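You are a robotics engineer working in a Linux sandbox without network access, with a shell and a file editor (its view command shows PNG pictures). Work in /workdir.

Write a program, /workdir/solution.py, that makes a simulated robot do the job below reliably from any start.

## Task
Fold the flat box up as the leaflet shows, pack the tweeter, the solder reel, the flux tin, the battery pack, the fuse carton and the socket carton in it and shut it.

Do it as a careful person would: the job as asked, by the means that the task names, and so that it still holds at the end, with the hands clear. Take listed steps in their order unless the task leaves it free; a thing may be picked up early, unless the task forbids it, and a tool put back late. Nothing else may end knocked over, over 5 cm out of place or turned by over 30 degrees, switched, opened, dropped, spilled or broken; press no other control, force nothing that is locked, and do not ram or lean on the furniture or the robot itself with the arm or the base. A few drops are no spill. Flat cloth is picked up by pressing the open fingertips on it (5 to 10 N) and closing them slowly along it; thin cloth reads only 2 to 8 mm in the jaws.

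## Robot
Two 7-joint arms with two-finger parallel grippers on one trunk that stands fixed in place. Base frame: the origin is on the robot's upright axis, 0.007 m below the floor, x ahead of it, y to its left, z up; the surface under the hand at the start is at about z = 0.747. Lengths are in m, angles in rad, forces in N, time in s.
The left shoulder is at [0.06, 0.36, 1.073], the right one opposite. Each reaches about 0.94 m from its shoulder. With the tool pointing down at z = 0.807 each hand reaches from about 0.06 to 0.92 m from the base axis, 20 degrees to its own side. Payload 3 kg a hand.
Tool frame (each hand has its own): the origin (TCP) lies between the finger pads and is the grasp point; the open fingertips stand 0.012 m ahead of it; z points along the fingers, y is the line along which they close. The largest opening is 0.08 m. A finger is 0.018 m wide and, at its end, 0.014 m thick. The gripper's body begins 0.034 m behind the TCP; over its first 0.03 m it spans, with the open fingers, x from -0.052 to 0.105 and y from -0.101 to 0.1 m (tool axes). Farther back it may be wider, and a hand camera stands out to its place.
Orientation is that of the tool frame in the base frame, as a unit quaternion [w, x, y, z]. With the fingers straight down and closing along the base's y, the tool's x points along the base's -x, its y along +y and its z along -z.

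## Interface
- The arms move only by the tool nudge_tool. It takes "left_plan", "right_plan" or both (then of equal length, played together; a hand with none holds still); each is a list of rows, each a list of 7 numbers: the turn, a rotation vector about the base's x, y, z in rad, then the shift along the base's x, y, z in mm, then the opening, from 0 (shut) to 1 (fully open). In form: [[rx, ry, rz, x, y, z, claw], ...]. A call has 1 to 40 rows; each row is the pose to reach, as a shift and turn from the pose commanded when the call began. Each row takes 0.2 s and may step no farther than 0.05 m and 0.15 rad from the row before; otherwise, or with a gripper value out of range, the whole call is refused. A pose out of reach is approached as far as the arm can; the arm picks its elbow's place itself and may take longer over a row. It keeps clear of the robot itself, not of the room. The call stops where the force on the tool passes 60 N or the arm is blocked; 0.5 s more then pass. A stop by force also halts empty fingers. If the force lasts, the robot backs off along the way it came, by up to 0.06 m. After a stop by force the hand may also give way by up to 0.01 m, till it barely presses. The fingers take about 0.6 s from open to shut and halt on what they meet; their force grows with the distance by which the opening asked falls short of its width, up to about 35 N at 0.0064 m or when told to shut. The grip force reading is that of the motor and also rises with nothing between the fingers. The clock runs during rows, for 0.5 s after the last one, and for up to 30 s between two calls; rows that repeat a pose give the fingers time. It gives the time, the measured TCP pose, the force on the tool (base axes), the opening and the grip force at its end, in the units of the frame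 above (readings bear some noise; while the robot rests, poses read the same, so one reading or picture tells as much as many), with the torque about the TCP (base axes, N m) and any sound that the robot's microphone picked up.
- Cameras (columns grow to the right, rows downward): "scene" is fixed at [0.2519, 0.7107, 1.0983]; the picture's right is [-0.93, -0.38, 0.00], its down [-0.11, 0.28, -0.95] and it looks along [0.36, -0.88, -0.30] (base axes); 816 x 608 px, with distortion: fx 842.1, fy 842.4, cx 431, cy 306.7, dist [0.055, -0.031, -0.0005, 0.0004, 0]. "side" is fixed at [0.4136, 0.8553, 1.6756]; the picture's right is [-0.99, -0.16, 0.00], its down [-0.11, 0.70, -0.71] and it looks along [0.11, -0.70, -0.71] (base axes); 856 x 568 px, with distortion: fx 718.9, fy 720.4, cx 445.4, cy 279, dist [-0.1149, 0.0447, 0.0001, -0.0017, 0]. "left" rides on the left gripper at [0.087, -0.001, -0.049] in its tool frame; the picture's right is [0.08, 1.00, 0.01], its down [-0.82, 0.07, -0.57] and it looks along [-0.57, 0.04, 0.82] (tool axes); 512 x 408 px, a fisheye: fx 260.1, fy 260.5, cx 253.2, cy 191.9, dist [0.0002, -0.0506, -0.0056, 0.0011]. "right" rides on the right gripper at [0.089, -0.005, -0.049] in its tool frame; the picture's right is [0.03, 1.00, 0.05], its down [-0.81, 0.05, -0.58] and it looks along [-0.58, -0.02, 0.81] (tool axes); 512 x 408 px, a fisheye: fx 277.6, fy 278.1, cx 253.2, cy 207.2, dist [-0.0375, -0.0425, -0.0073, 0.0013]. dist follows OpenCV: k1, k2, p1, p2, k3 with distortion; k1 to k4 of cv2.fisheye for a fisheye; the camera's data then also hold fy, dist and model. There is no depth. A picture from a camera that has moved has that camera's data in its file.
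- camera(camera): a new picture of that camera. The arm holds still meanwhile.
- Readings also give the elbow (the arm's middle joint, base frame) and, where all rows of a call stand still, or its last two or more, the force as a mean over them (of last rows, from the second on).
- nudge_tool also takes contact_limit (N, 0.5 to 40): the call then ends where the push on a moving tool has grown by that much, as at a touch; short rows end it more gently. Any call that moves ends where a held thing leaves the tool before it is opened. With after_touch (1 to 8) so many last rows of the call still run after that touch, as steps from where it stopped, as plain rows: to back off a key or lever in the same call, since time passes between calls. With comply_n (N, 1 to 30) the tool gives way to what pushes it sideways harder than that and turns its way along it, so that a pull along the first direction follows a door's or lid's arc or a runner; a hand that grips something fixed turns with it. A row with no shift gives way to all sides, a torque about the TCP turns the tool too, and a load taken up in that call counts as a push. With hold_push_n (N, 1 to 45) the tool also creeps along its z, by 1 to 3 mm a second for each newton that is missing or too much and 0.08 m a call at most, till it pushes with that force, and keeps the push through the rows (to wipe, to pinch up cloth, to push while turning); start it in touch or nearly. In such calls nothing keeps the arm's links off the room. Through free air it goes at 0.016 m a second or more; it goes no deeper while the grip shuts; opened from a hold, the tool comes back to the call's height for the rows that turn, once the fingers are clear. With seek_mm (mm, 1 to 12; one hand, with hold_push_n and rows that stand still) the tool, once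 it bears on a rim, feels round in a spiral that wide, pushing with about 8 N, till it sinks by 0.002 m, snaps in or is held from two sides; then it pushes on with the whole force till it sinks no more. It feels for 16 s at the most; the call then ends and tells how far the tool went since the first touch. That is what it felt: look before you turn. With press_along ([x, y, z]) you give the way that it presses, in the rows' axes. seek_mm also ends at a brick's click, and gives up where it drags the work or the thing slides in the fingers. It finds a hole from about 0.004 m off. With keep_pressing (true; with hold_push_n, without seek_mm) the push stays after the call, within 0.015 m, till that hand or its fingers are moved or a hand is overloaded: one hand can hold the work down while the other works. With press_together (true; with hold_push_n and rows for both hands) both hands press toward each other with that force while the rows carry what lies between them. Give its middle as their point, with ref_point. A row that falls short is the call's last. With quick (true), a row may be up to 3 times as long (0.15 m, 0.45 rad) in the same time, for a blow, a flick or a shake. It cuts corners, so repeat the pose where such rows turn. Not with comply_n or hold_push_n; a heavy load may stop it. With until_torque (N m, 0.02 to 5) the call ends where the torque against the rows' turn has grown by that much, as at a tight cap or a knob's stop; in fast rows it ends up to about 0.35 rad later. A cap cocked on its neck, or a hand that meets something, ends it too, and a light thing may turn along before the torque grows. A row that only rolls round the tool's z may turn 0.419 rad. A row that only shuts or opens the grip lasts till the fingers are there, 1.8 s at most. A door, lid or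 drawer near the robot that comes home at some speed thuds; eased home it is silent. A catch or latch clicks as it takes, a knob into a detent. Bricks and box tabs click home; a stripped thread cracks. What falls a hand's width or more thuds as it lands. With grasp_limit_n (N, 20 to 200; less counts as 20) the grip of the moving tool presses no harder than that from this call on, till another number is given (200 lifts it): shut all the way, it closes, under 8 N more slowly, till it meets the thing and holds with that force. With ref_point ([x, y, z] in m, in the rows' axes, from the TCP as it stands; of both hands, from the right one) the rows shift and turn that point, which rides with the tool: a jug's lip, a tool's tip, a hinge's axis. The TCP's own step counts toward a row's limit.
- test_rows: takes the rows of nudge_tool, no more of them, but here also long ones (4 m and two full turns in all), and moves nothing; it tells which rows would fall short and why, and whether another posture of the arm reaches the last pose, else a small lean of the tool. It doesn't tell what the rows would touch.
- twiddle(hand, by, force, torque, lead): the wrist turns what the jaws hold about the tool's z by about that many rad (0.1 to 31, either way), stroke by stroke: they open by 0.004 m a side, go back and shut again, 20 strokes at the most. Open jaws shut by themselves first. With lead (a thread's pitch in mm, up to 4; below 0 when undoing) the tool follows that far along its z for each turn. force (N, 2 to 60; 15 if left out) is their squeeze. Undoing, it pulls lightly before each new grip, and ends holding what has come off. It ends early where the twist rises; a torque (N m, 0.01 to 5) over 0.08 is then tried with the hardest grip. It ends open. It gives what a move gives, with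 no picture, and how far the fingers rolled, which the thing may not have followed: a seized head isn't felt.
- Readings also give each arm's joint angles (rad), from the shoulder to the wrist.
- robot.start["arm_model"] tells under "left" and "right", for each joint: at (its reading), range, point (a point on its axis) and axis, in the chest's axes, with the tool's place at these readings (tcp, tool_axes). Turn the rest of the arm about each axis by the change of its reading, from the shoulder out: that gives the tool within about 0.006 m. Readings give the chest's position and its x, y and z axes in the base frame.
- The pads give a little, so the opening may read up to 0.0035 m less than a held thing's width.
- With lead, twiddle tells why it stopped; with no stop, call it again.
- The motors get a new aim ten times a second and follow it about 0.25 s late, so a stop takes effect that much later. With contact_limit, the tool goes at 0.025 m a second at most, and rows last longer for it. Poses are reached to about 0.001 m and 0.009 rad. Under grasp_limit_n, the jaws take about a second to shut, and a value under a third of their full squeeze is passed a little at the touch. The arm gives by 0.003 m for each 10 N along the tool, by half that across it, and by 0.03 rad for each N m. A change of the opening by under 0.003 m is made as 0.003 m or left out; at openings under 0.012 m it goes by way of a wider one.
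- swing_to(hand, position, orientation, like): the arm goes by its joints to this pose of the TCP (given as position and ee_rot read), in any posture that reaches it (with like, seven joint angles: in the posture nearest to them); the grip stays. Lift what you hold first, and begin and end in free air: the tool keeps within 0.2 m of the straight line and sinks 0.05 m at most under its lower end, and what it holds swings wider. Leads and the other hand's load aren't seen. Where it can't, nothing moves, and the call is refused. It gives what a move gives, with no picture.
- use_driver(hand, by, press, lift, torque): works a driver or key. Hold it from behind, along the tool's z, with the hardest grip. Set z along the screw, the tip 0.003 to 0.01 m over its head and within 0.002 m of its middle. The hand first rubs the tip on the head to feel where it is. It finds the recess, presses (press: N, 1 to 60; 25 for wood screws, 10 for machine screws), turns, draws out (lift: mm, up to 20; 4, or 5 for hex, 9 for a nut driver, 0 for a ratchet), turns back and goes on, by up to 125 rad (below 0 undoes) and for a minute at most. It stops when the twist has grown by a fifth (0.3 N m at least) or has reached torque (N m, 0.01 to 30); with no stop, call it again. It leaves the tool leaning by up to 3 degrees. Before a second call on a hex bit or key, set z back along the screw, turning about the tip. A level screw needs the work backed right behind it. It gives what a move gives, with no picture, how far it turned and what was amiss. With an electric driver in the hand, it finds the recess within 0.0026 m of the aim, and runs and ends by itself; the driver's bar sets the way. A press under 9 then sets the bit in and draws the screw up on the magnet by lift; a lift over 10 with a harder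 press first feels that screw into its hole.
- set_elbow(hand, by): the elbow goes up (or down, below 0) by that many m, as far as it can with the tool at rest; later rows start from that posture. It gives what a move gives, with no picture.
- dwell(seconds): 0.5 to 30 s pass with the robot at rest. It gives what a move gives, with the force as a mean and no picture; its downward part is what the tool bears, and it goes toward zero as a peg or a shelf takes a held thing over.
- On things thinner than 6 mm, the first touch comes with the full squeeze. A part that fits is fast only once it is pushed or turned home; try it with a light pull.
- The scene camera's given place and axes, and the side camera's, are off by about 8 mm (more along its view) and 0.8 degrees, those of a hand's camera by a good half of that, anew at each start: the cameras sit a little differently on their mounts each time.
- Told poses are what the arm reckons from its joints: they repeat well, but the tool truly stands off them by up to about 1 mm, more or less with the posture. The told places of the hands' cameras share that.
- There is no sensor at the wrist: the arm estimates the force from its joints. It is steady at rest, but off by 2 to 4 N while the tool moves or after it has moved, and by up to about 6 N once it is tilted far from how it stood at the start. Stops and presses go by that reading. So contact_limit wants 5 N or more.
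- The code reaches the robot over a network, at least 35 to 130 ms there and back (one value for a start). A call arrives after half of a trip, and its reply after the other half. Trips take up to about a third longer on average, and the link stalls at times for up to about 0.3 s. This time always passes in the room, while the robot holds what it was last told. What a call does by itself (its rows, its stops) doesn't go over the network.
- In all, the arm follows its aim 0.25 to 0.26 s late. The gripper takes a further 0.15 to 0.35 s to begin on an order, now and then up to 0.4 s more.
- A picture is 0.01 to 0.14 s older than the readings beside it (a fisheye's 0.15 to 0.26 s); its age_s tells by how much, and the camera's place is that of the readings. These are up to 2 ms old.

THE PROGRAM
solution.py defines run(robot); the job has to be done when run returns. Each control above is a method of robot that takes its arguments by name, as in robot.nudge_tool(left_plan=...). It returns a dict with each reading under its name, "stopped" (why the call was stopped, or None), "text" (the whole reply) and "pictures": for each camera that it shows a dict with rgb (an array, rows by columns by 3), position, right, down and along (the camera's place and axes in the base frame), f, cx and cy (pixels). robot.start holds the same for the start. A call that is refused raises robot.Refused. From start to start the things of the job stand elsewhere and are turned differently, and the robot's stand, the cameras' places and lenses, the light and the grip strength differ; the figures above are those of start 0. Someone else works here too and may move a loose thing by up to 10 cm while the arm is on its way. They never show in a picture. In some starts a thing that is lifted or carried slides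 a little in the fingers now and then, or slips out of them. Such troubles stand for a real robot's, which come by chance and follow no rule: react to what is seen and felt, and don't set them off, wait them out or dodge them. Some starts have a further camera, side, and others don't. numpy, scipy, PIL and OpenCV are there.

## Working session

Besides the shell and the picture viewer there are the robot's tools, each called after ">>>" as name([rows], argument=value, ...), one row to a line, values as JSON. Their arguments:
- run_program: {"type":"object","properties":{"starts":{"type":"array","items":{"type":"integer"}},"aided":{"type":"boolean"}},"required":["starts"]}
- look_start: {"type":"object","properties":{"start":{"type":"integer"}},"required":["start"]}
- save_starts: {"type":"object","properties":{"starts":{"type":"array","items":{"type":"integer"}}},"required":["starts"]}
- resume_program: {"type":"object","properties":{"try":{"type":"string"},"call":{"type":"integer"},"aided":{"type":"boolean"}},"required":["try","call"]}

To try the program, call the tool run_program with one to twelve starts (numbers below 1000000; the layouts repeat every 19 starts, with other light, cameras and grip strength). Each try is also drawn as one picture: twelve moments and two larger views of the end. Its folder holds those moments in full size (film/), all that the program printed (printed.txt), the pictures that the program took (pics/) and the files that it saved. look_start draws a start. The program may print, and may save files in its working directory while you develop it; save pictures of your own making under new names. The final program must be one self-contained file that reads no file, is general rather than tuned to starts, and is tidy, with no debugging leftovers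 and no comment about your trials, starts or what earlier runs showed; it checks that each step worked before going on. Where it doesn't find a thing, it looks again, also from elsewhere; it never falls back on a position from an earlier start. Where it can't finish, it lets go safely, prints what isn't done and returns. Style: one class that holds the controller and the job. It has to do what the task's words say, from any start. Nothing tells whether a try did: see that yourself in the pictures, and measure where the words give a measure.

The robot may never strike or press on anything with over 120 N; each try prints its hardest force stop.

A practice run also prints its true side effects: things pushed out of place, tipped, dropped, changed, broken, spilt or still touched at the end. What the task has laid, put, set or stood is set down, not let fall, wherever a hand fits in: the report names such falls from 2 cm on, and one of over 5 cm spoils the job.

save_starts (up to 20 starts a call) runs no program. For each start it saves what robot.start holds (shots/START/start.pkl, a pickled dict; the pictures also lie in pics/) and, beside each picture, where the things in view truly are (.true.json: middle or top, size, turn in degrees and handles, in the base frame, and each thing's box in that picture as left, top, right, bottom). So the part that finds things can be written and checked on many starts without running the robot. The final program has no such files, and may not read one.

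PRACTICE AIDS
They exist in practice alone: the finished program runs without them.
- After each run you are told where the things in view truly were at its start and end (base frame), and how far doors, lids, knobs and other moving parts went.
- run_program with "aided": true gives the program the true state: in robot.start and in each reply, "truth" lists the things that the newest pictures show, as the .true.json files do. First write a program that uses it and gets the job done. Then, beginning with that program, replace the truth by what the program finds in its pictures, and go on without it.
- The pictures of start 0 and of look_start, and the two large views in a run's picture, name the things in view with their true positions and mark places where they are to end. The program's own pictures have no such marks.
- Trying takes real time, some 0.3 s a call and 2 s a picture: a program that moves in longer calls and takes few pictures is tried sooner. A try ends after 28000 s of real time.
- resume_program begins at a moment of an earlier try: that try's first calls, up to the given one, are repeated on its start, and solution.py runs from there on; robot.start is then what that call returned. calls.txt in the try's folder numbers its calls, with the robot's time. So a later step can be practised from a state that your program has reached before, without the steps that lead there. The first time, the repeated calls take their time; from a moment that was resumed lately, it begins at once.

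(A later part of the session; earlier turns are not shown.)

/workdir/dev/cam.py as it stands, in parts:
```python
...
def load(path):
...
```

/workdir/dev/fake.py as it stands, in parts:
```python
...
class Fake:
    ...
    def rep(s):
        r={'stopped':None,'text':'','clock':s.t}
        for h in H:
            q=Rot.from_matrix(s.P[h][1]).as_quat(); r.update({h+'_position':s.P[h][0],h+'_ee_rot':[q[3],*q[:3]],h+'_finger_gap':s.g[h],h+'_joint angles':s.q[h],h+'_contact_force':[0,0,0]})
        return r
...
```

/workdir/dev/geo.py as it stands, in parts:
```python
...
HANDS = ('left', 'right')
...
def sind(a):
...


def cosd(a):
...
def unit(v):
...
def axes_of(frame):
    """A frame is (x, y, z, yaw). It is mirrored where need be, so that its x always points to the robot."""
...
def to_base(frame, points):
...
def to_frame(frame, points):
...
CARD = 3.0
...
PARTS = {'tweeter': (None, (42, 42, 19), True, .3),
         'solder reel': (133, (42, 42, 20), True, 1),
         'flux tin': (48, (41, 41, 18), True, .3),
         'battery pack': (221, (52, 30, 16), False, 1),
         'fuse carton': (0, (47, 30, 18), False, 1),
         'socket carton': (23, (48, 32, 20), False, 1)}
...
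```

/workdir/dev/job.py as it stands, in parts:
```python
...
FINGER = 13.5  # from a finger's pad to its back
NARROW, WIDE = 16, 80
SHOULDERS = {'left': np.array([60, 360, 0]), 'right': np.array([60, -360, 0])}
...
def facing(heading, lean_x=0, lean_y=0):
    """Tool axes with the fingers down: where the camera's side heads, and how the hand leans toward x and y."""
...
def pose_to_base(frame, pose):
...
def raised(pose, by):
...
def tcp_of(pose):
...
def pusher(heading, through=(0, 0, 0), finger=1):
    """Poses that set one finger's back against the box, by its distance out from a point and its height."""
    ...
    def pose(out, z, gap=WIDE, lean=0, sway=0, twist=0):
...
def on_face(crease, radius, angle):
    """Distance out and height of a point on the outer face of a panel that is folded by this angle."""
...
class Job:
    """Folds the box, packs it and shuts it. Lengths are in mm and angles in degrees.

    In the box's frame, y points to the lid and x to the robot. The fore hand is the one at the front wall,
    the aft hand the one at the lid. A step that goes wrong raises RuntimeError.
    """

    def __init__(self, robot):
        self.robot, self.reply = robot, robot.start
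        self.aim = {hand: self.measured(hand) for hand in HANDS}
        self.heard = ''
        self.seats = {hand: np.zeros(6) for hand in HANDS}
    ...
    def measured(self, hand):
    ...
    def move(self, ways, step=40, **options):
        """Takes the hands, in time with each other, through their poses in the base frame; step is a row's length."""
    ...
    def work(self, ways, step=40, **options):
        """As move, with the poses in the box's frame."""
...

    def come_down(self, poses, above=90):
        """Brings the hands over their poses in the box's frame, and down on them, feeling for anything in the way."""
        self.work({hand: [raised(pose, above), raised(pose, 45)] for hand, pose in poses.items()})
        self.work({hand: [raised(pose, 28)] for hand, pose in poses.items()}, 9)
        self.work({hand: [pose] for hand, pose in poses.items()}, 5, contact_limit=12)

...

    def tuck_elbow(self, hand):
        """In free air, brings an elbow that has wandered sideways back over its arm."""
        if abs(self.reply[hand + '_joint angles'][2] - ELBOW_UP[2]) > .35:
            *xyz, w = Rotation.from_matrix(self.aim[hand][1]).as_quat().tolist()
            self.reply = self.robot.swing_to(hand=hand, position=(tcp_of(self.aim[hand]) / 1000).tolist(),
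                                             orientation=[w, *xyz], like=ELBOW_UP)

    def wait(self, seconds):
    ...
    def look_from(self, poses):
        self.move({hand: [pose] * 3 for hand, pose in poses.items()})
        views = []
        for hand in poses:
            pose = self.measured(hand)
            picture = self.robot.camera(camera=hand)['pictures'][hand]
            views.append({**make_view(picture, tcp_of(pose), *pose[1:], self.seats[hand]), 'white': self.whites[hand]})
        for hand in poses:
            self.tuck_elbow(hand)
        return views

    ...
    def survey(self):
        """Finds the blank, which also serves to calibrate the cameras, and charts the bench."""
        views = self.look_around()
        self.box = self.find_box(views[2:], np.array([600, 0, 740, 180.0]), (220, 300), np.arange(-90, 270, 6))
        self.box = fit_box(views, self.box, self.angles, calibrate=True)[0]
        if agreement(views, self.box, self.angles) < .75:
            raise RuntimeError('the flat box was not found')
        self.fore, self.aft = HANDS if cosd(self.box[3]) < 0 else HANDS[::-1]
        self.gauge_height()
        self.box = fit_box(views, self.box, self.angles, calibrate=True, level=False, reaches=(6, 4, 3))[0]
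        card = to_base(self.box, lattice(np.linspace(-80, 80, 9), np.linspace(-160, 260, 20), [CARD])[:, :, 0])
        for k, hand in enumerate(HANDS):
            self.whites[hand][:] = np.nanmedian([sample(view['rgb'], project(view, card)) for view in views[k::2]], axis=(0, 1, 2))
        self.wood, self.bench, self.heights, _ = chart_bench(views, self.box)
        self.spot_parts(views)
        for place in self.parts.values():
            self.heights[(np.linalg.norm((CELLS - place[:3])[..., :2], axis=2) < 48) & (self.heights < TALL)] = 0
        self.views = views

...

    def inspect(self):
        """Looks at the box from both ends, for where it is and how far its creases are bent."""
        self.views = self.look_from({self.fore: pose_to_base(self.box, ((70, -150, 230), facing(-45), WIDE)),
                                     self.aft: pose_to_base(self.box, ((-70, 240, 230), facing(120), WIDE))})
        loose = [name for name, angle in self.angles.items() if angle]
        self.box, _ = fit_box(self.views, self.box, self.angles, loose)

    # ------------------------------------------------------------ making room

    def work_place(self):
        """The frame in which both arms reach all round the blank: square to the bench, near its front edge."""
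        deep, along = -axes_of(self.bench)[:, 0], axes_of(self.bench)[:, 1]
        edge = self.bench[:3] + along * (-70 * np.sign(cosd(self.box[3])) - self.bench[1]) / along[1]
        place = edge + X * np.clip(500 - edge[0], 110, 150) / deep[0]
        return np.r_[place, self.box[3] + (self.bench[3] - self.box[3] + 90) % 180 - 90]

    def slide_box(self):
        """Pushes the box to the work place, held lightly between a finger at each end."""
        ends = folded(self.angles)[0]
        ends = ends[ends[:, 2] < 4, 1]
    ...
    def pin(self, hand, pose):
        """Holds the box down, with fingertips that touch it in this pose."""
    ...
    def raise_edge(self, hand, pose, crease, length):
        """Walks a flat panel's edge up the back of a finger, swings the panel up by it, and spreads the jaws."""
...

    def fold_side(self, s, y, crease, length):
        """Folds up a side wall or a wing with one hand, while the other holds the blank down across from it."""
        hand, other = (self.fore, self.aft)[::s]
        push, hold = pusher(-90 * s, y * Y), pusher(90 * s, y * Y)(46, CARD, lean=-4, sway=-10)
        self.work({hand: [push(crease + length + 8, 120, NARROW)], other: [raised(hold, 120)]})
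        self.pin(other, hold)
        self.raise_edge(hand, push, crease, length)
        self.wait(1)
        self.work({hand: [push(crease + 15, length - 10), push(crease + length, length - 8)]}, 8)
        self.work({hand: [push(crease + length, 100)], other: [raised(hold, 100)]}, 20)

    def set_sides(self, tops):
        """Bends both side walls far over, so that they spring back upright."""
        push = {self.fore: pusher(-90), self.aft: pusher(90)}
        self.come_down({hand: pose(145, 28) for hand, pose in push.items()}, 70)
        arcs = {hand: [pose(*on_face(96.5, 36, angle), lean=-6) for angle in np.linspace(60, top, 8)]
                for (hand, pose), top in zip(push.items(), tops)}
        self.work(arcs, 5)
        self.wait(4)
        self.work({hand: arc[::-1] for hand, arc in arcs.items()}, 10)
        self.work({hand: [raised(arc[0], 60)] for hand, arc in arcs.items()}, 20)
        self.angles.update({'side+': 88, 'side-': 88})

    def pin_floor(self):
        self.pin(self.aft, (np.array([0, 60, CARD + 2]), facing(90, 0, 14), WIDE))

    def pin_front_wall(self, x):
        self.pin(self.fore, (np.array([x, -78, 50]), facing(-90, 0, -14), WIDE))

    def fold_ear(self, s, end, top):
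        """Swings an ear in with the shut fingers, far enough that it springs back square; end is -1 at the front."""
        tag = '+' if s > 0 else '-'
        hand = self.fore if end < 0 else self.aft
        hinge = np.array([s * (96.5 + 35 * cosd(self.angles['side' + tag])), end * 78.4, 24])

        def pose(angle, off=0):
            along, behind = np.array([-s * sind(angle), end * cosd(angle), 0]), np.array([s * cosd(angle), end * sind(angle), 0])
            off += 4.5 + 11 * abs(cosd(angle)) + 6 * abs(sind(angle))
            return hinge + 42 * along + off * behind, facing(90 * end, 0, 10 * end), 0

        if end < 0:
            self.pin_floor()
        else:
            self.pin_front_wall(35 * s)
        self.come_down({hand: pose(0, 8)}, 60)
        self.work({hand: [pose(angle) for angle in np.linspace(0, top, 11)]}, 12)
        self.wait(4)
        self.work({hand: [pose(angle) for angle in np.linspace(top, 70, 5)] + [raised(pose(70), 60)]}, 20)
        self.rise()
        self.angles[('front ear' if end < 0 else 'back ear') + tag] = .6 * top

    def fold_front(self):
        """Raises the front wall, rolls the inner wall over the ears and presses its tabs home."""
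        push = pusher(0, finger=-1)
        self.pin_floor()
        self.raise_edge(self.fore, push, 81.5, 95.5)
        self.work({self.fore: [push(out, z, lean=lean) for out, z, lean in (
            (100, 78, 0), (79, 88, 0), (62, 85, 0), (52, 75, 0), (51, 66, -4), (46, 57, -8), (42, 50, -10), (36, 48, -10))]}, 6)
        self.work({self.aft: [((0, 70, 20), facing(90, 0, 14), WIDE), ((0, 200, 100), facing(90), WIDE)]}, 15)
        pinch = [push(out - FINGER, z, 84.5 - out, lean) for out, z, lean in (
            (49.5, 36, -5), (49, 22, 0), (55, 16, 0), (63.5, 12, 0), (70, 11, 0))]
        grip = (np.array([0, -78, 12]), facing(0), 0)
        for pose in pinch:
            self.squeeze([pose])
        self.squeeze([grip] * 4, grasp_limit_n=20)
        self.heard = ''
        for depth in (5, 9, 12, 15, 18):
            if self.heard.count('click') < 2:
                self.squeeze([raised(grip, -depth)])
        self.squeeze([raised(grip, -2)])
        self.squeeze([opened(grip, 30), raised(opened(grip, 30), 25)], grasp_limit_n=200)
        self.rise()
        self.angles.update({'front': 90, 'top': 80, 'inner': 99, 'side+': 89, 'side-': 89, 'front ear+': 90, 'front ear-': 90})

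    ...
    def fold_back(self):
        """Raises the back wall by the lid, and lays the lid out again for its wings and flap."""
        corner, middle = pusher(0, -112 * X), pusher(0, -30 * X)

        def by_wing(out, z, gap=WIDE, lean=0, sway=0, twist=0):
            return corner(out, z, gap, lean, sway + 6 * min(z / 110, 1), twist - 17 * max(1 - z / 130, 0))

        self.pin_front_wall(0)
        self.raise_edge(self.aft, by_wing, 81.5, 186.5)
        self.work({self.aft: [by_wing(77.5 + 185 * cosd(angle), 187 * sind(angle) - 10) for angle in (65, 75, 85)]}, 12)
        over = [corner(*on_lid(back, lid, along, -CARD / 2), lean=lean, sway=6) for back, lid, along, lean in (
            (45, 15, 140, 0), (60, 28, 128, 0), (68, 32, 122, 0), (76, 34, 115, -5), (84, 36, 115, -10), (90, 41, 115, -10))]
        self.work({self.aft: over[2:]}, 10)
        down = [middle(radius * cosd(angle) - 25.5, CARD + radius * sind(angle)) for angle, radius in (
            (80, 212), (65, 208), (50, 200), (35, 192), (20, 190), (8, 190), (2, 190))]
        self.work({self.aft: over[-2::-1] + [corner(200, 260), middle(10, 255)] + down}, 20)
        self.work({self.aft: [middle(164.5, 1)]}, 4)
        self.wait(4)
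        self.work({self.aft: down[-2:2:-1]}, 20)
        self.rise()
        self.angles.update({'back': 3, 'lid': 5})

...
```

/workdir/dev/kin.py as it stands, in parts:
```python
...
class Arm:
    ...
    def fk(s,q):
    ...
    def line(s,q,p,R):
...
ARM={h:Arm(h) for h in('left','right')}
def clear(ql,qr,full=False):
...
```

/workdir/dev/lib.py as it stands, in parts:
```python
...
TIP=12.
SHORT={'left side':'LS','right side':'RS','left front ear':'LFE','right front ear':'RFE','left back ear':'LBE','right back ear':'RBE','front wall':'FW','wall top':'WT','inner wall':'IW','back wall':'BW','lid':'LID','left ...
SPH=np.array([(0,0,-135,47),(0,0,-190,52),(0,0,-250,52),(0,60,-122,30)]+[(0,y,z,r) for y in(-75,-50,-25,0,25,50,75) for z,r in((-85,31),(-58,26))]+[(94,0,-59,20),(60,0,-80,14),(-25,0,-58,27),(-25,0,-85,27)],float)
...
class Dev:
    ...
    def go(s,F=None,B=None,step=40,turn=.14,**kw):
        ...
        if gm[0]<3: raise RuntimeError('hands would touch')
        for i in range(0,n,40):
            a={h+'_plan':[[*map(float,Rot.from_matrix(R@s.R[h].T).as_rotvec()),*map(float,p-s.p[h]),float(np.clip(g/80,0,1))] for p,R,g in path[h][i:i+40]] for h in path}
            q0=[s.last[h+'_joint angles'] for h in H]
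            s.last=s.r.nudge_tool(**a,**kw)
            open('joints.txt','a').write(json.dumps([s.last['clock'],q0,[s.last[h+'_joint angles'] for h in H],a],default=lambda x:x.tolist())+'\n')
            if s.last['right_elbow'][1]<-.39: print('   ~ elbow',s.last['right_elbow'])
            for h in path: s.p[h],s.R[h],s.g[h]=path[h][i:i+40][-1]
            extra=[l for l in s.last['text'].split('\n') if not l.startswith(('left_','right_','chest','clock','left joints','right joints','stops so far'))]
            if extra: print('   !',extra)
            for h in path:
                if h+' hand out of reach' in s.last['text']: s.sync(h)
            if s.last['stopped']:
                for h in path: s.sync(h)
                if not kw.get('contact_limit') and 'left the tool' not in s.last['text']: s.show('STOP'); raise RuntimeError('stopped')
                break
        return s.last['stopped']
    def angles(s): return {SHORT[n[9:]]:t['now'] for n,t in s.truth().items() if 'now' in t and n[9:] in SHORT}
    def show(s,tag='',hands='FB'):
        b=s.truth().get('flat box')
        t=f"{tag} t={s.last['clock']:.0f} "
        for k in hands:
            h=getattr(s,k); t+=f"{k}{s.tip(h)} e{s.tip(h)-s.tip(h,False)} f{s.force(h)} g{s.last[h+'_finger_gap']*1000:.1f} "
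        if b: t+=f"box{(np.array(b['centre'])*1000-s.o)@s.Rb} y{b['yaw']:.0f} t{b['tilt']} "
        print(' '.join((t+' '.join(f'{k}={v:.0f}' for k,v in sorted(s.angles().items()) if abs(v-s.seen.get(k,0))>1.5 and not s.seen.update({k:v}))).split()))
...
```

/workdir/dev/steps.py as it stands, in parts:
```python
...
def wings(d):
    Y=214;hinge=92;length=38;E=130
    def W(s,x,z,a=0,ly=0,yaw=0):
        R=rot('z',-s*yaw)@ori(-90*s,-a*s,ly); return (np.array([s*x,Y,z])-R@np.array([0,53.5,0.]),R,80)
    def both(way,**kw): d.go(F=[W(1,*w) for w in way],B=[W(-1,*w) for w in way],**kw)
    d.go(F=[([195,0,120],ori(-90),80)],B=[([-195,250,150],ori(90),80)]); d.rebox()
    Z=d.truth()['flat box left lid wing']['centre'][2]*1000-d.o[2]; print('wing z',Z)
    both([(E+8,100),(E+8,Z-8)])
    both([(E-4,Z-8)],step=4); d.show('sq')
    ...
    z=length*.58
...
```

```bash
cd /workdir; sed -i 's/^WALK = .*/WALK = [(0, 10), (12, 10), (12, 0), (12, -10), (-12, -10), (-12, 0), (-12, 10), (0, 10)]/' dev/job.py
cat > /tmp/t2.py <<'E'
import sys; sys.path.insert(0,'/workdir/dev')
from fake import *
import kin
def ik(h,pose,like): return ARM[h].line(np.array(like,float),tcp_of(pose)/1000,pose[1])
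def test(box,swap,q3,yy,cr,L,sw=-10):
    f=np.array([box[0],box[1],740,box[2]],float); fore,aft=HANDS if cosd(f[3])<0 else HANDS[::-1]
    near,far=(aft,fore) if swap else (fore,aft); out=[];E=0;elb=0
    like={near:[.2-q3[0],0,q3[0],2.3,0,.9,.2],far:[.2-q3[1],0,q3[1],2.3,0,.9,.2]}
    P={h:pusher(-90 if h==fore else 90,yy*Y,-1 if swap else 1) for h in HANDS}
    for h,o in((near,far),(far,near)):
        q={}; q[o],e=ik(o,pose_to_base(f,P[o](46,3,lean=-4,sway=sw)),like[o]); c=9
        for p in(P[h](cr+L+8,0,16),P[h](cr+L-7,2,16,sway=12,twist=10),P[h](cr+L-7,2,16,sway=12,twist=-10),P[h](cr-9,26)):
            q[h],e=ik(h,pose_to_base(f,p),like[h]); E=max(E,e); c=min(c,kin.clear(q['left'],q['right'])); elb=min(elb,ARM['right'].fk(q['right'])[2][3][1])
        out.append(round(c*1000))
    return f'{out[0]:4d}{out[1]:4d}{"!" if E>.002 else " "}{elb*1000:5.0f}'
for box,swap in [((450,70,180),0),((520,70,180),0),((520,30,180),0),((550,30,180),0),((550,30,188),0),((550,30,172),0),((580,30,180),0),((580,0,180),0),((520,-70,6),0),((520,-30,6),0),((520,-70,6),1),((520,-110,6),1)]:
    print(box,swap,' | '.join(test(box,swap,q3,0,96.5,45.5)+test(box,swap,q3,214,92,38) for q3 in((.3,.3),(.3,.7),(.7,.7))))
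E
python /tmp/t2.py
```

```text
(450, 70, 180) 0   39  39  -262  35  35  -355 |   39  39  -299  35  35  -405 |   39  39  -299  35  35  -405
(520, 70, 180) 0   39  39  -260  35  35  -361 |   39  39  -293  35  35  -411 |   39  39  -293  35  35  -411
(520, 30, 180) 0   39  39  -281  35  35  -376 |   39  39  -319  35  35  -429 |   39  39  -319  35  35  -429
(550, 30, 180) 0   39  39  -279  35  35  -377 |   39  39  -313  35  35  -428 |   39  39  -313  35  35  -428
(550, 30, 188) 0   39  39  -272  35  35  -371 |   39  39  -303  35  35  -418 |   39  39  -303  35  35  -418
(550, 30, 172) 0   39  39  -285  35  35  -379 |   39  39  -321  35  35  -431 |   39  39  -321  35  35  -431
(580, 30, 180) 0   39  39! -274  35  35  -377 |   39  39! -304  35  35  -425 |   39  39! -304  35  35  -425
(580, 0, 180) 0   39  39  -290  35  35  -389 |   39  39  -324  35  35  -438 |   39  39  -324  35  35  -438
(520, -70, 6) 0   34  39  -289  -8  26  -208 |   39  39  -289  11  35  -208 |   39  39  -323   0  31  -235
(520, -30, 6) 0   33  39  -276 -12  21  -190 |   39  39  -276   4  34  -190 |   37  39  -311  -7  27  -217
(520, -70, 6) 1   39  39  -326  35  35! -215 |   39  39  -371  35  34! -238 |   39  39  -371  35  34! -238
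(520, -110, 6) 1   39  39  -343  35  35  -239 |   39  39  -391  35  35  -268 |   39  39  -391  35  35  -268
```

```bash
cd /workdir; cat > dev/ed.py <<'E'
def ed(path,*pairs):
    s=open('/workdir/dev/'+path).read()
    for a,b in zip(pairs[::2],pairs[1::2]):
        assert s.count(a)==1,(s.count(a),a)
        s=s.replace(a,b)
    open('/workdir/dev/'+path,'w').write(s)
def put(path,text):
    """replace the functions or methods defined in text by name; a new one goes after the one before it"""
    import re
    s=open('/workdir/dev/'+path).read(); text=text.strip('\n'); ind=re.match(' *',text).group(); end=None
    for blk in re.split(r'\n+(?=%sdef )'%ind,text):
        name=re.match(r' *def (\w+)',blk).group(1)
        m=re.search(r'^%sdef %s\(.*(\n+%s .*)*'%(ind,name,ind),s,re.M)
        if m: a,b=m.span()
        else: a=b=end; blk=('\n\n' if ind else '\n\n\n')+blk
        s=s[:a]+blk+s[b:]; end=a+len(blk)
    open('/workdir/dev/'+path,'w').write(s)
def cut(path,*names):
    import re
    s=open('/workdir/dev/'+path).read()
    for name in names:
        m=re.search(r'^( *)def %s\(.*(\n+\1 .*)*\n+'%name,s,re.M); s=s[:m.start()]+s[m.end():]
    open('/workdir/dev/'+path,'w').write(s)
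E
cd dev; python - <<'E'
from ed import *
ed('job.py',"> .35:","> .25:","((70, -150, 230), facing(-45)","((40, -150, 220), facing(-45)",
"""        hand, other = (self.fore, self.aft)[::s]
        push, hold = pusher(-90 * s, y * Y), pusher(90 * s, y * Y)(46, CARD, lean=-4, sway=-10)
""","""        (hand, push), (other, brace) = list(self.side_pushers(y).items())[::s]
        hold = brace(46, CARD, lean=4, sway=-10)
""","push = {self.fore: pusher(-90), self.aft: pusher(90)}","push = self.side_pushers(0)",
"    def fold_side(self",'''    def side_pushers(self, y):
        """The left hand takes the near side and the right hand the far one, with their cameras turned apart."""
        s = 1 if self.fore == 'left' else -1
        return {'left': pusher(-90 * s, y * Y, s), 'right': pusher(90 * s, y * Y, s)}

    def fold_side(self''')
put('job.py','''
    def work_place(self):
        """The frame in which both arms reach all round the blank: square to the bench, near its front edge."""
        def edge(y):
            return self.bench[0] - (y - self.bench[1]) * sind(self.bench[3]) / cosd(self.bench[3])

        y = np.clip(480 - edge(0), 0, 70) if self.fore == 'left' else -110
        return np.array([np.clip(500, edge(y) + 105, edge(y) + 150), y, self.box[2],
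                         self.box[3] + (self.bench[3] - self.box[3] + 90) % 180 - 90])
''')
E
python fake.py "[(450,70,180),(500,70,172),(550,35,188),(585,0,180),(525,-110,6)]"
```

```text
(450, 70, 180) t 441 swings 8
(500, 70, 172) t 426 swings 3
(550, 35, 188) t 429 swings 4
(585, 0, 180) t 432 swings 5
(525, -110, 6) t 434 swings 5
side+ hand=[29, 29, 29, 29, 22]@fold_side:309 link=[33, 75, 42, 45, 30]@raise_edge:298 jm=[0, 11, 27, 35, 30]@fold_side:314 err=[-75, 0, 0, 0, 0]@look_from:41
side- hand=[29, 29, 29, 29, 23]@fold_side:309 jm=[15, 24, 17, 13, 30]@fold_side:314 err=[0, 0, 0, -160, 0]@look_from:41
sides jm=[8, 10, 14, 14, 30]@come_down:162 err=[0, 0, -4, -7, 0]@come_down:164
fe+ jm=[3, 13, 18, 28, 14]@come_down:162
fe-
front
be+ link=[28, 28, 86, 73, 94]@fold_ear:350
be-
back link=[28, 23, 50, 50, 50]@fold_back:403
wing+ hand=[19, 19, 19, 19, 14]@fold_side:309 link=[19, 24, -14, -5, 48]@pin:287 jm=[17, 25, 33, 39, 14]@fold_side:314
wing- hand=[19, 19, 19, 19, 14]@fold_side:309 link=[55, 58, 23, 33, 62]@fold_side:314
flap link=[37, 37, 37, 37, 37]@fold_flap:416
```

```bash
cd /workdir/dev; python - <<'E'
from ed import *
ed('job.py',"> .25:","> slack:","def tuck_elbow(self, hand):","def tuck_elbow(self, hand, slack=.3):","self.pin_front_wall(35 * s)","self.pin_front_wall(-20 * s)","pusher(0, -30 * X)","pusher(0, -45 * X)",
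"np.clip(500, edge(y) + 105, edge(y) + 150)","np.clip(510, edge(y) + 100, edge(y) + 165)")
put('job.py','''
    def fold_side(self, s, y, crease, length):
        """Folds up a side wall or a wing with one hand, while the other holds the blank down across from it."""
        (hand, push), (other, brace) = list(self.side_pushers(y).items())[::s]
        self.work({hand: [push(145, 150, NARROW)], other: [brace(100, 150)]})
        for each in HANDS:
            self.tuck_elbow(each, .15)
        hold = brace(46, CARD, lean=3, sway=-10)
        self.pin(other, hold)
        self.raise_edge(hand, push, crease, length)
        self.wait(1)
        self.work({hand: [push(crease + 33, length - 14, NARROW)] * 3}, 8)
        self.work({hand: [push(crease + 35, 100, NARROW)], other: [raised(hold, 100)]}, 20)
        self.work({hand: [push(145, 150, NARROW)], other: [brace(100, 150)]})

    def set_sides(self, tops):
        """Bends both side walls far over, so that they spring back upright."""
        push = self.side_pushers(0)
        start = {hand: pose(138, 26, NARROW) for hand, pose in push.items()}
        self.come_down(start, 70)
        self.work({hand: [pose(120, 30, NARROW), pose(88, 32)] for hand, pose in push.items()}, 5)
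        arcs = {hand: [pose(*on_face(96.5, 36, angle), lean=-6) for angle in np.linspace(105, top, 5)]
                for (hand, pose), top in zip(push.items(), tops)}
        self.work(arcs, 5)
        self.wait(4)
        self.work({hand: arc[::-1] + [raised(start[hand], z) for z in (8, 8, 8, 70)] for hand, arc in arcs.items()}, 12)
        self.angles.update({'side+': 88, 'side-': 88})
''')
E
python fake.py "[(465,70,180),(510,70,172),(550,35,188),(580,0,180),(525,-110,6)]"
cat > wrap.py <<'E'
import sys,pickle,warnings,traceback; sys.path.insert(0,'/workdir/dev'); warnings.simplefilter('ignore')
import job
from job import *
np.set_printoptions(precision=1,suppress=True,linewidth=200)
NAMES={'front wall':'front','wall top':'top','inner wall':'inner','back wall':'back','lid':'lid','lid flap':'flap'}
for a,b in(('side','side'),('front ear','front ear'),('back ear','back ear'),('lid wing','wing')): NAMES['right '+a]=b+'+'; NAMES['left '+a]=b+'-'
SH=lambda n:''.join(w[0] for w in n.split())+(n[-1] if n[-1] in'+-' else n[1])
class Proxy:
    def __init__(s,r,n): s.r=r; s.n=n; s.start=r.start; s.Refused=r.Refused; s.T={}; s.age={}; s.eat(r.start)
    def eat(s,x):
        for t in x.get('truth',[]): s.T[t['name']]=t; s.age[t['name']]=s.n
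    def __getattr__(s,k):
        def f(**a):
            x=getattr(s.r,k)(**a); s.n+=1; s.eat(x)
            if 'clock' in x:
                s.clock=x['clock']; g=sys._getframe(1)
                while g.f_code.co_name in('move','work','wait','squeeze'): g=g.f_back
                j=getattr(s,'job',None); ex=[l for l in x['text'].split('\n') if not l.startswith(('left_','right_','chest','clock','left joints','right joints','stops so far'))]
                if ex and k!='swing_to': print('  !',s.n,g.f_code.co_name,[e[:90] for e in ex])
                if j is not None and j.box is not None:
                    j.reply=x; t=f'{s.n} {s.clock:.0f}s {g.f_code.co_name}:{g.f_lineno}'
                    for h in HANDS:
                        if h+'_plan' in a or np.linalg.norm(x[h+'_contact_force'])>8: t+=f" {h[0]}{to_frame(j.box,j.measured(h)[0]).round()} f{(np.array(x[h+'_contact_force'])@axes_of(j.box)).round()} g{x[h+'_finger_gap']*1000:.0f}"
                    open('log.txt','a').write(' '.join((t+' '+j.truth()).replace('. ',' ').replace('.]',']').split())+'\n')
            return x
        return f
class Dev(Job):
    def __init__(s,robot,state=None):
        n=0
        if state: n=int(state.split('/')[1]); D=pickle.load(open(f'/workdir/runs/{state}.pkl','rb')); robot.start.update(D['reply'])
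        super().__init__(Proxy(robot,n)); s.robot.job=s; s.shown={}
        if state: s.__dict__.update(D)
    def true_angles(s):
        A={NAMES[n[9:]]:t['now'] for n,t in s.robot.T.items() if 'now' in t and n[9:] in NAMES}
        return A if s.fore=='left' else {k.translate({43:45,45:43}):v for k,v in A.items()}
    def truth(s):
        b=s.robot.T.get('flat box')
        if not b: return ''
        return f"b{to_frame(s.box,np.array(b['centre'])*1000).round()} y{(b['yaw']-s.box[3]+180)%360-180:.0f} "+(f"t{b['tilt']} " if b['tilt'] else '')+' '.join(f'{SH(k)}={v:.0f}' for k,v in s.true_angles().items() if abs(v-s.shown.get(k,0))>1.5 and not s.shown.update({k:v}))
    def save(s):
        D={k:v for k,v in s.__dict__.items() if k!='robot'}; D['tangles']=s.true_angles(); D['T']=dict(s.robot.T)
        D['views']=[{**v,'rgb':np.float16(v['rgb']),'grey':None} for v in s.views]
        D['reply']={k:v for k,v in s.reply.items() if k!='pictures'}
        pickle.dump(D,open(f'{s.robot.n}.pkl','wb'))
    def report(s,tag):
        A=s.true_angles(); s.__dict__.setdefault('told',{})
        print(s.robot.n,f'{s.robot.clock:.0f}s',tag,' '.join(s.truth().split()),' '.join(f'{SH(k)}={v:.0f}/{s.angles[k]:.0f}' for k,v in A.items() if abs(v-s.told.get(k,0))>2.5 and not s.told.update({k:v})))
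        s.save()
E
cat > /workdir/solution.py <<'E'
import sys; sys.path.insert(0,'/workdir/dev')
from wrap import *
def run(robot):
    j=Dev(robot); j.survey(); j.report('survey'); print(j.box,j.bench,j.work_place())
    T=j.robot.T
    print({n[:4]:(j.parts[n][:2]-np.array(T[n]['centre'][:2])*1000).round().tolist() if n in j.parts and n in T else None for n in PARTS})
E
```

```text
(465, 70, 180) t 446 swings 9
(510, 70, 172) t 452 swings 11
(550, 35, 188) t 440 swings 7
(580, 0, 180) t 434 swings 5
(525, -110, 6) t 449 swings 9
side+ hand=[31, 31, 31, 31, 31]@raise_edge:298 link=[71, 78, 46, 49, 38]@come_down:162 jm=[13, 15, 30, 37, 30]@fold_side:308
side- hand=[31, 31, 31, 31, 31]@raise_edge:298
sides hand=[46, 46, 46, 46, 37]@come_down:162 jm=[13, 17, 30, 34, 30]@come_down:162
fe+ jm=[6, 14, 18, 27, 14]@come_down:162
fe-
front
be+ link=[30, 34, 70, 71, 98]@fold_ear:354
be-
back link=[27, 37, 55, 54, 54]@fold_back:407
wing+ hand=[21, 21, 21, 21, 21]@raise_edge:298 link=[29, 48, 11, 22, 53]@fold_side:308 elb=[-337, -357, -377, -390, -345]@fold_side:316
wing- hand=[21, 21, 21, 21, 21]@raise_edge:298 link=[59, 66, 14, 35, 66]@fold_side:317 elb=[-355, -359, -354, -397, -347]@raise_edge:294
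flap link=[37, 37, 37, 37, 37]@fold_flap:420
```

>>> run_program(starts=[1,6,14], aided=true)

```text
start 1: the program ran to its end; ended at 28 s after 21 calls; force stops 0; side effects: none; picture: runs/049_start1/film.png
truly, at the start (base frame, m): flat box middle [0.558, 0.194, 0.75], turned 145.0 degrees; tweeter middle [0.531, -0.247, 0.758], turned -88.0 degrees; flat box inside top [0.557, 0.193, 0.751], turned 145.0 degrees; solder reel middle [0.562, 0.428, 0.758], turned -79.0 degrees; flux tin middle [0.453, -0.296, 0.757], turned -30.0 degrees; battery pack middle [0.378, 0.327, 0.756], turned 62.0 degrees; fuse carton middle [0.639, 0.432, 0.758], turned -68.0 degrees; socket carton middle [0.649, -0.369, 0.758], turned 143.0 degrees; flat box right side middle [0.46, 0.262, 0.75], turned to 0.0 degrees (shut 90.0, open 0.0); flat box right front ear middle [0.521, 0.35, 0.75], turned to -0.0 degrees (shut 90.0, open 0.0); flat box front wall middle [0.617, 0.28, 0.75], turned to -0.0 degrees (shut 90.0, open 0.0); flat box left lid wing middle [0.53, -0.037, 0.75], turned to 0.0 degrees (shut 90.0, open 0.0); flat box right back ear middle [0.401, 0.177, 0.75], turned to 0.0 degrees (shut 90.0, open 0.0); flat box wall top middle [0.632, 0.301, 0.75], turned to -0.0 degrees (shut 90.0, open 0.0); flat box lid flap middle [0.388, -0.051, 0.75], turned to 0.0 degrees (shut 90.0, open 0.0); flat box inner wall middle [0.646, 0.322, 0.75], turned to 0.0 degrees (shut 90.0, open 0.0)
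truly, at the end (base frame, m): flat box middle [0.558, 0.195, 0.75], turned 145.0 degrees; tweeter middle [0.531, -0.247, 0.758], turned -88.0 degrees; flat box inside top [0.557, 0.193, 0.751], turned 145.0 degrees; solder reel middle [0.562, 0.428, 0.758], turned -79.0 degrees; flux tin middle [0.453, -0.296, 0.757], turned -30.0 degrees; battery pack middle [0.378, 0.327, 0.756], turned 62.0 degrees; fuse carton middle [0.639, 0.432, 0.758], turned -68.0 degrees; socket carton middle [0.649, -0.369, 0.758], turned 143.0 degrees; flat box front wall middle [0.618, 0.28, 0.75], turned to -0.0 degrees (shut 90.0, open 0.0); flat box wall top middle [0.632, 0.302, 0.75], turned to 0.1 degrees (shut 90.0, open 0.0); flat box lid middle [0.442, 0.028, 0.75], turned to 0.0 degrees (shut 90.0, open 0.0); flat box inner wall middle [0.647, 0.322, 0.75], turned to 0.0 degrees (shut 90.0, open 0.0); flat box lid flap middle [0.389, -0.05, 0.75], turned to 0.0 degrees (shut 90.0, open 0.0); flat box right lid wing middle [0.351, 0.087, 0.75], turned to 0.0 degrees (shut 90.0, open 0.0); flat box left lid wing middle [0.531, -0.037, 0.75], turned to 0.0 degrees (shut 90.0, open 0.0); flat box right front ear middle [0.521, 0.35, 0.75], turned to 0.0 degrees (shut 90.0, open 0.0)
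truly, parts that move: flat box right side turns from 90 (shut) to 0 (open) degrees: 0 at the start, 0 to 0 on the way, 0 at the end; flat box right front ear turns from 90 (shut) to 0 (open) degrees: -0 at the start, -0 to -0 on the way, 0 at the end; flat box front wall turns from 90 (shut) to 0 (open) degrees: -0 at the start, -0 to -0 on the way, -0 at the end; flat box left lid wing turns from 90 (shut) to 0 (open) degrees: 0 at the start, 0 to 0 on the way, 0 at the end; flat box right back ear turns from 90 (shut) to 0 (open) degrees: 0 at the start, 0 to 0 on the way, 0 at the end; flat box wall top turns from 90 (shut) to 0 (open) degrees: -0 at the start, -0 to 0.1 on the way, 0.1 at the end; flat box lid flap turns from 90 (shut) to 0 (open) degrees: 0 at the start, 0 to 0 on the way, 0 at the end; flat box inner wall turns from 90 (shut) to 0 (open) degrees: 0 at the start, 0 to 0 on the way, 0 at the end
21 28s survey b[0. 1. 1.] y-0 
[558.7 196.  748.6 145.3] [ 415.5 -493.9  748.6  186. ] [510.   70.  748.6 186. ]
{'twee': [1.0, -1.0], 'sold': [-2.0, 0.0], 'flux': [-1.0, 0.0], 'batt': [2.0, 1.0], 'fuse': [-3.0, -4.0], 'sock': [-1.0, 1.0]}

start 6: the program ran to its end; ended at 26 s after 21 calls; force stops 0; side effects: none; picture: runs/049_start6/film.png
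truly, at the start (base frame, m): flat box middle [0.477, -0.091, 0.751], turned 160.0 degrees; tweeter middle [0.518, -0.49, 0.761], turned -19.0 degrees; flat box inside top [0.476, -0.092, 0.753], turned 160.0 degrees; solder reel middle [0.521, 0.14, 0.759], turned 51.0 degrees; flux tin middle [0.355, -0.452, 0.758], turned -35.0 degrees; battery pack middle [0.656, 0.144, 0.758], turned -45.0 degrees; fuse carton middle [0.471, 0.292, 0.759], turned -41.0 degrees; socket carton middle [0.631, -0.309, 0.76], turned 160.0 degrees; flat box wall top middle [0.522, 0.032, 0.751], turned to -0.0 degrees (shut 90.0, open 0.0); flat box inner wall middle [0.53, 0.055, 0.751], turned to 0.0 degrees (shut 90.0, open 0.0); flat box front wall middle [0.513, 0.007, 0.751], turned to -0.0 degrees (shut 90.0, open 0.0); flat box right front ear middle [0.402, 0.051, 0.751], turned to -0.0 degrees (shut 90.0, open 0.0); flat box left lid wing middle [0.508, -0.322, 0.751], turned to 0.0 degrees (shut 90.0, open 0.0); flat box lid middle [0.406, -0.281, 0.751], turned to -0.0 degrees (shut 90.0, open 0.0); flat box lid flap middle [0.374, -0.37, 0.751], turned to 0.0 degrees (shut 90.0, open 0.0); flat box right side middle [0.365, -0.049, 0.751], turned to 0.0 degrees (shut 90.0, open 0.0)
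truly, at the end (base frame, m): flat box middle [0.477, -0.09, 0.751], turned 160.0 degrees; tweeter middle [0.518, -0.49, 0.761], turned -19.0 degrees; flat box inside top [0.476, -0.092, 0.753], turned 160.0 degrees; solder reel middle [0.521, 0.14, 0.759], turned 51.0 degrees; flux tin middle [0.355, -0.452, 0.758], turned -35.0 degrees; battery pack middle [0.656, 0.144, 0.758], turned -45.0 degrees; fuse carton middle [0.471, 0.292, 0.759], turned -41.0 degrees; socket carton middle [0.631, -0.309, 0.76], turned 160.0 degrees; flat box front wall middle [0.513, 0.007, 0.751], turned to -0.0 degrees (shut 90.0, open 0.0); flat box wall top middle [0.522, 0.032, 0.751], turned to 0.0 degrees (shut 90.0, open 0.0); flat box lid middle [0.407, -0.281, 0.751], turned to 0.0 degrees (shut 90.0, open 0.0); flat box inner wall middle [0.531, 0.055, 0.751], turned to -0.0 degrees (shut 90.0, open 0.0); flat box lid flap middle [0.374, -0.37, 0.751], turned to 0.0 degrees (shut 90.0, open 0.0); flat box right lid wing middle [0.303, -0.246, 0.751], turned to 0.0 degrees (shut 90.0, open 0.0); flat box left lid wing middle [0.508, -0.322, 0.751], turned to 0.0 degrees (shut 90.0, open 0.0); flat box right front ear middle [0.402, 0.051, 0.751], turned to 0.0 degrees (shut 90.0, open 0.0)
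truly, parts that move: flat box wall top turns from 90 (shut) to 0 (open) degrees: -0 at the start, -0 to -0 on the way, 0 at the end; flat box inner wall turns from 90 (shut) to 0 (open) degrees: 0 at the start, 0 to 0 on the way, -0 at the end; flat box front wall turns from 90 (shut) to 0 (open) degrees: -0 at the start, -0 to -0 on the way, -0 at the end; flat box right front ear turns from 90 (shut) to 0 (open) degrees: -0 at the start, -0 to -0 on the way, 0 at the end; flat box left lid wing turns from 90 (shut) to 0 (open) degrees: 0 at the start, 0 to 0 on the way, 0 at the end; flat box lid turns from 90 (shut) to 0 (open) degrees: -0 at the start, -0 to -0 on the way, 0 at the end; flat box lid flap turns from 90 (shut) to 0 (open) degrees: 0 at the start, 0 to 0 on the way, 0 at the end; flat box right side turns from 90 (shut) to 0 (open) degrees: 0 at the start, 0 to 0 on the way, 0 at the end
21 26s survey b[-0. -0. 1.] y0 
[476.6 -90.3 750.  159.7] [ 286.4 -583.6  750.   176. ] [497.1  70.  750.  176. ]
{'twee': [2.0, -2.0], 'sold': [-1.0, 4.0], 'flux': [1.0, 0.0], 'batt': [-8.0, 4.0], 'fuse': [1.0, 0.0], 'sock': [-3.0, 1.0]}

start 14: the program ran to its end; ended at 26 s after 22 calls; force stops 0; side effects: none; picture: runs/049_start14/film.png
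truly, at the start (base frame, m): flat box middle [0.672, -0.007, 0.744], turned -180.0 degrees; tweeter middle [0.489, 0.066, 0.753], turned 110.0 degrees; flat box inside top [0.672, -0.008, 0.745], turned -180.0 degrees; solder reel middle [0.523, -0.246, 0.751], turned -41.0 degrees; flux tin middle [0.526, -0.443, 0.751], turned 130.0 degrees; battery pack middle [0.677, 0.278, 0.75], turned 32.0 degrees; fuse carton middle [0.585, 0.302, 0.751], turned -143.0 degrees; socket carton middle [0.793, -0.33, 0.752], turned -46.0 degrees; flat box right front ear middle [0.553, 0.099, 0.744], turned to -0.0 degrees (shut 90.0, open 0.0); flat box right lid wing middle [0.564, -0.213, 0.744], turned to 0.0 degrees (shut 90.0, open 0.0); flat box inner wall middle [0.672, 0.149, 0.744], turned to 0.0 degrees (shut 90.0, open 0.0); flat box wall top middle [0.672, 0.123, 0.744], turned to -0.0 degrees (shut 90.0, open 0.0); flat box right back ear middle [0.554, -0.111, 0.744], turned to 0.0 degrees (shut 90.0, open 0.0); flat box front wall middle [0.672, 0.098, 0.744], turned to -0.0 degrees (shut 90.0, open 0.0); flat box right side middle [0.553, -0.007, 0.744], turned to 0.0 degrees (shut 90.0, open 0.0); flat box lid middle [0.673, -0.21, 0.744], turned to 0.0 degrees (shut 90.0, open 0.0)
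truly, at the end (base frame, m): flat box middle [0.672, -0.007, 0.744], turned -180.0 degrees; tweeter middle [0.489, 0.066, 0.753], turned 110.0 degrees; flat box inside top [0.673, -0.009, 0.745], turned -180.0 degrees; solder reel middle [0.523, -0.246, 0.751], turned -41.0 degrees; flux tin middle [0.526, -0.443, 0.751], turned 130.0 degrees; battery pack middle [0.677, 0.278, 0.75], turned 32.0 degrees; fuse carton middle [0.585, 0.302, 0.751], turned -143.0 degrees; socket carton middle [0.793, -0.33, 0.752], turned -46.0 degrees; flat box front wall middle [0.672, 0.097, 0.744], turned to -0.0 degrees (shut 90.0, open 0.0); flat box wall top middle [0.672, 0.123, 0.744], turned to 0.0 degrees (shut 90.0, open 0.0); flat box lid middle [0.673, -0.21, 0.744], turned to 0.0 degrees (shut 90.0, open 0.0); flat box inner wall middle [0.672, 0.149, 0.744], turned to 0.0 degrees (shut 90.0, open 0.0); flat box lid flap middle [0.674, -0.305, 0.744], turned to 0.0 degrees (shut 90.0, open 0.0); flat box left lid wing middle [0.783, -0.213, 0.744], turned to 0.0 degrees (shut 90.0, open 0.0); flat box right lid wing middle [0.564, -0.214, 0.744], turned to 0.0 degrees (shut 90.0, open 0.0); flat box left front ear middle [0.791, 0.1, 0.744], turned to 0.0 degrees (shut 90.0, open 0.0)
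truly, parts that move: flat box right front ear turns from 90 (shut) to 0 (open) degrees: -0 at the start, -0 to -0 on the way, -0 at the end; flat box right lid wing turns from 90 (shut) to 0 (open) degrees: 0 at the start, 0 to 0 on the way, 0 at the end; flat box inner wall turns from 90 (shut) to 0 (open) degrees: 0 at the start, 0 to 0 on the way, 0 at the end; flat box wall top turns from 90 (shut) to 0 (open) degrees: -0 at the start, -0 to -0 on the way, 0 at the end; flat box right back ear turns from 90 (shut) to 0 (open) degrees: 0 at the start, 0 to 0 on the way, 0 at the end; flat box front wall turns from 90 (shut) to 0 (open) degrees: -0 at the start, -0 to -0 on the way, -0 at the end; flat box right side turns from 90 (shut) to 0 (open) degrees: 0 at the start, 0 to 0 on the way, 0 at the end; flat box lid turns from 90 (shut) to 0 (open) degrees: 0 at the start, 0 to 0 on the way, 0 at the end
22 26s survey b[2. 1. 2.] y-0 
[673.5  -6.4 742.4 180.2] [ 466.6 -597.7  742.4  183. ] [532.9  44.8 742.4 183. ]
{'twee': [3.0, 2.0], 'sold': [1.0, -2.0], 'flux': [-2.0, -1.0], 'batt': [-5.0, -2.0], 'fuse': [3.0, 2.0], 'sock': [-1.0, -2.0]}
```

```bash
cd /workdir/dev
python - <<'E'
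from ed import *
ed('job.py',"NARROW, WIDE = 16, 80","NARROW, WIDE = 22, 80","def come_down(self, poses, above=90)","def come_down(self, poses, above=70)",
"    # ------------------------------------------------------------ making room\n",'''    def close_up(self, hand, place):
        """A picture of this place from close above, with the other hand out of the way."""
        out = (place[:3] - SHOULDERS[hand]) * [1, 1, 0]
        tip = to_frame(self.bench, SHOULDERS[hand] + unit(out) * min(np.linalg.norm(out) + 20, 760))
        tip = to_base(self.bench, [tip[0], min(tip[1], -135), 130])
        other = HANDS[hand == 'left']
        self.move({other: [(SHOULDERS[other] * .95 + [380, 0, self.box[2] + 250], facing(180), WIDE)],
                   hand: [(np.r_[self.aim[hand][0][:2], tip[2] + 20], facing(180), WIDE)]})
        return self.look_from({hand: (tip, facing(np.degrees(np.arctan2(*-out[1::-1]))), WIDE)})[0]

    # ------------------------------------------------------------ making room
''')
put('job.py','''
    def fold_side(self, s, y, crease, length):
        """Folds up a side wall or a wing with one hand, while the other holds the blank down across from it."""
        (hand, push), (other, brace) = list(self.side_pushers(y).items())[::s]
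        ready = {hand: push(145, 90, NARROW, sway=-10), other: brace(100, 90, sway=-10)}
        ready = {each: [(tip + 50 * tool[:, 0], tool, gap)] for each, (tip, tool, gap) in ready.items()}
        self.work(ready)
        for each in HANDS:
            self.tuck_elbow(each, .15)
        hold = brace(48, CARD, lean=2.5, sway=-10)
        self.pin(other, hold)
        self.raise_edge(hand, push, crease, length)
        self.wait(1)
        self.work({hand: [push(crease + 33, length - 14, NARROW)] * 3}, 8)
        self.work({hand: [push(crease + 35, 70, NARROW)] + ready[hand], other: [raised(hold, 60)] + ready[other]}, 20)
''')
E
python fake.py "[(465,70,180),(510,70,172),(550,35,188),(580,0,180),(525,-110,6)]" | grep -E "wing|side"
cat > /workdir/solution.py <<'E'
import sys; sys.path.insert(0,'/workdir/dev')
from wrap import *
def run(robot):
    j=Dev(robot); j.survey(); j.report('survey'); print(j.bench,j.work_place())
    T=j.robot.T
    print([(j.parts[n][:2]-np.array(T[n]['centre'][:2])*1000).round().tolist() if n in j.parts and n in T else None for n in PARTS])
    j.views=[]
    for n in PARTS:
        p=np.array(T[n]['centre'])*1000; j.views.append(j.close_up(HANDS[int(p[1]<0)],p))
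    j.report('close')
E
```

```text
(465, 70, 180) t 439 swings 8
(510, 70, 172) t 444 swings 10
(550, 35, 188) t 427 swings 4
(580, 0, 180) t 427 swings 4
(525, -110, 6) t 432 swings 5
side+ hand=[36, 36, 36, 36, 36]@raise_edge:308 link=[69, 76, 48, 51, 38]@raise_edge:308 jm=[5, 11, 19, 26, 30]@fold_side:320
side- hand=[36, 36, 36, 36, 36]@raise_edge:308 jm=[7, 13, 20, 20, 30]@fold_side:320
sides hand=[46, 46, 46, 46, 38]@come_down:162 jm=[13, 17, 30, 34, 30]@come_down:162
wing+ hand=[27, 27, 27, 27, 27]@raise_edge:308 link=[28, 48, 27, 29, 53]@raise_edge:308 jm=[18, 24, 33, 42, 8]@fold_side:320 elb=[-344, -376, -380, -400, -346]@fold_side:328
wing- hand=[27, 27, 27, 27, 27]@raise_edge:308 jm=[18, 25, 33, 43, 10]@fold_side:320
```

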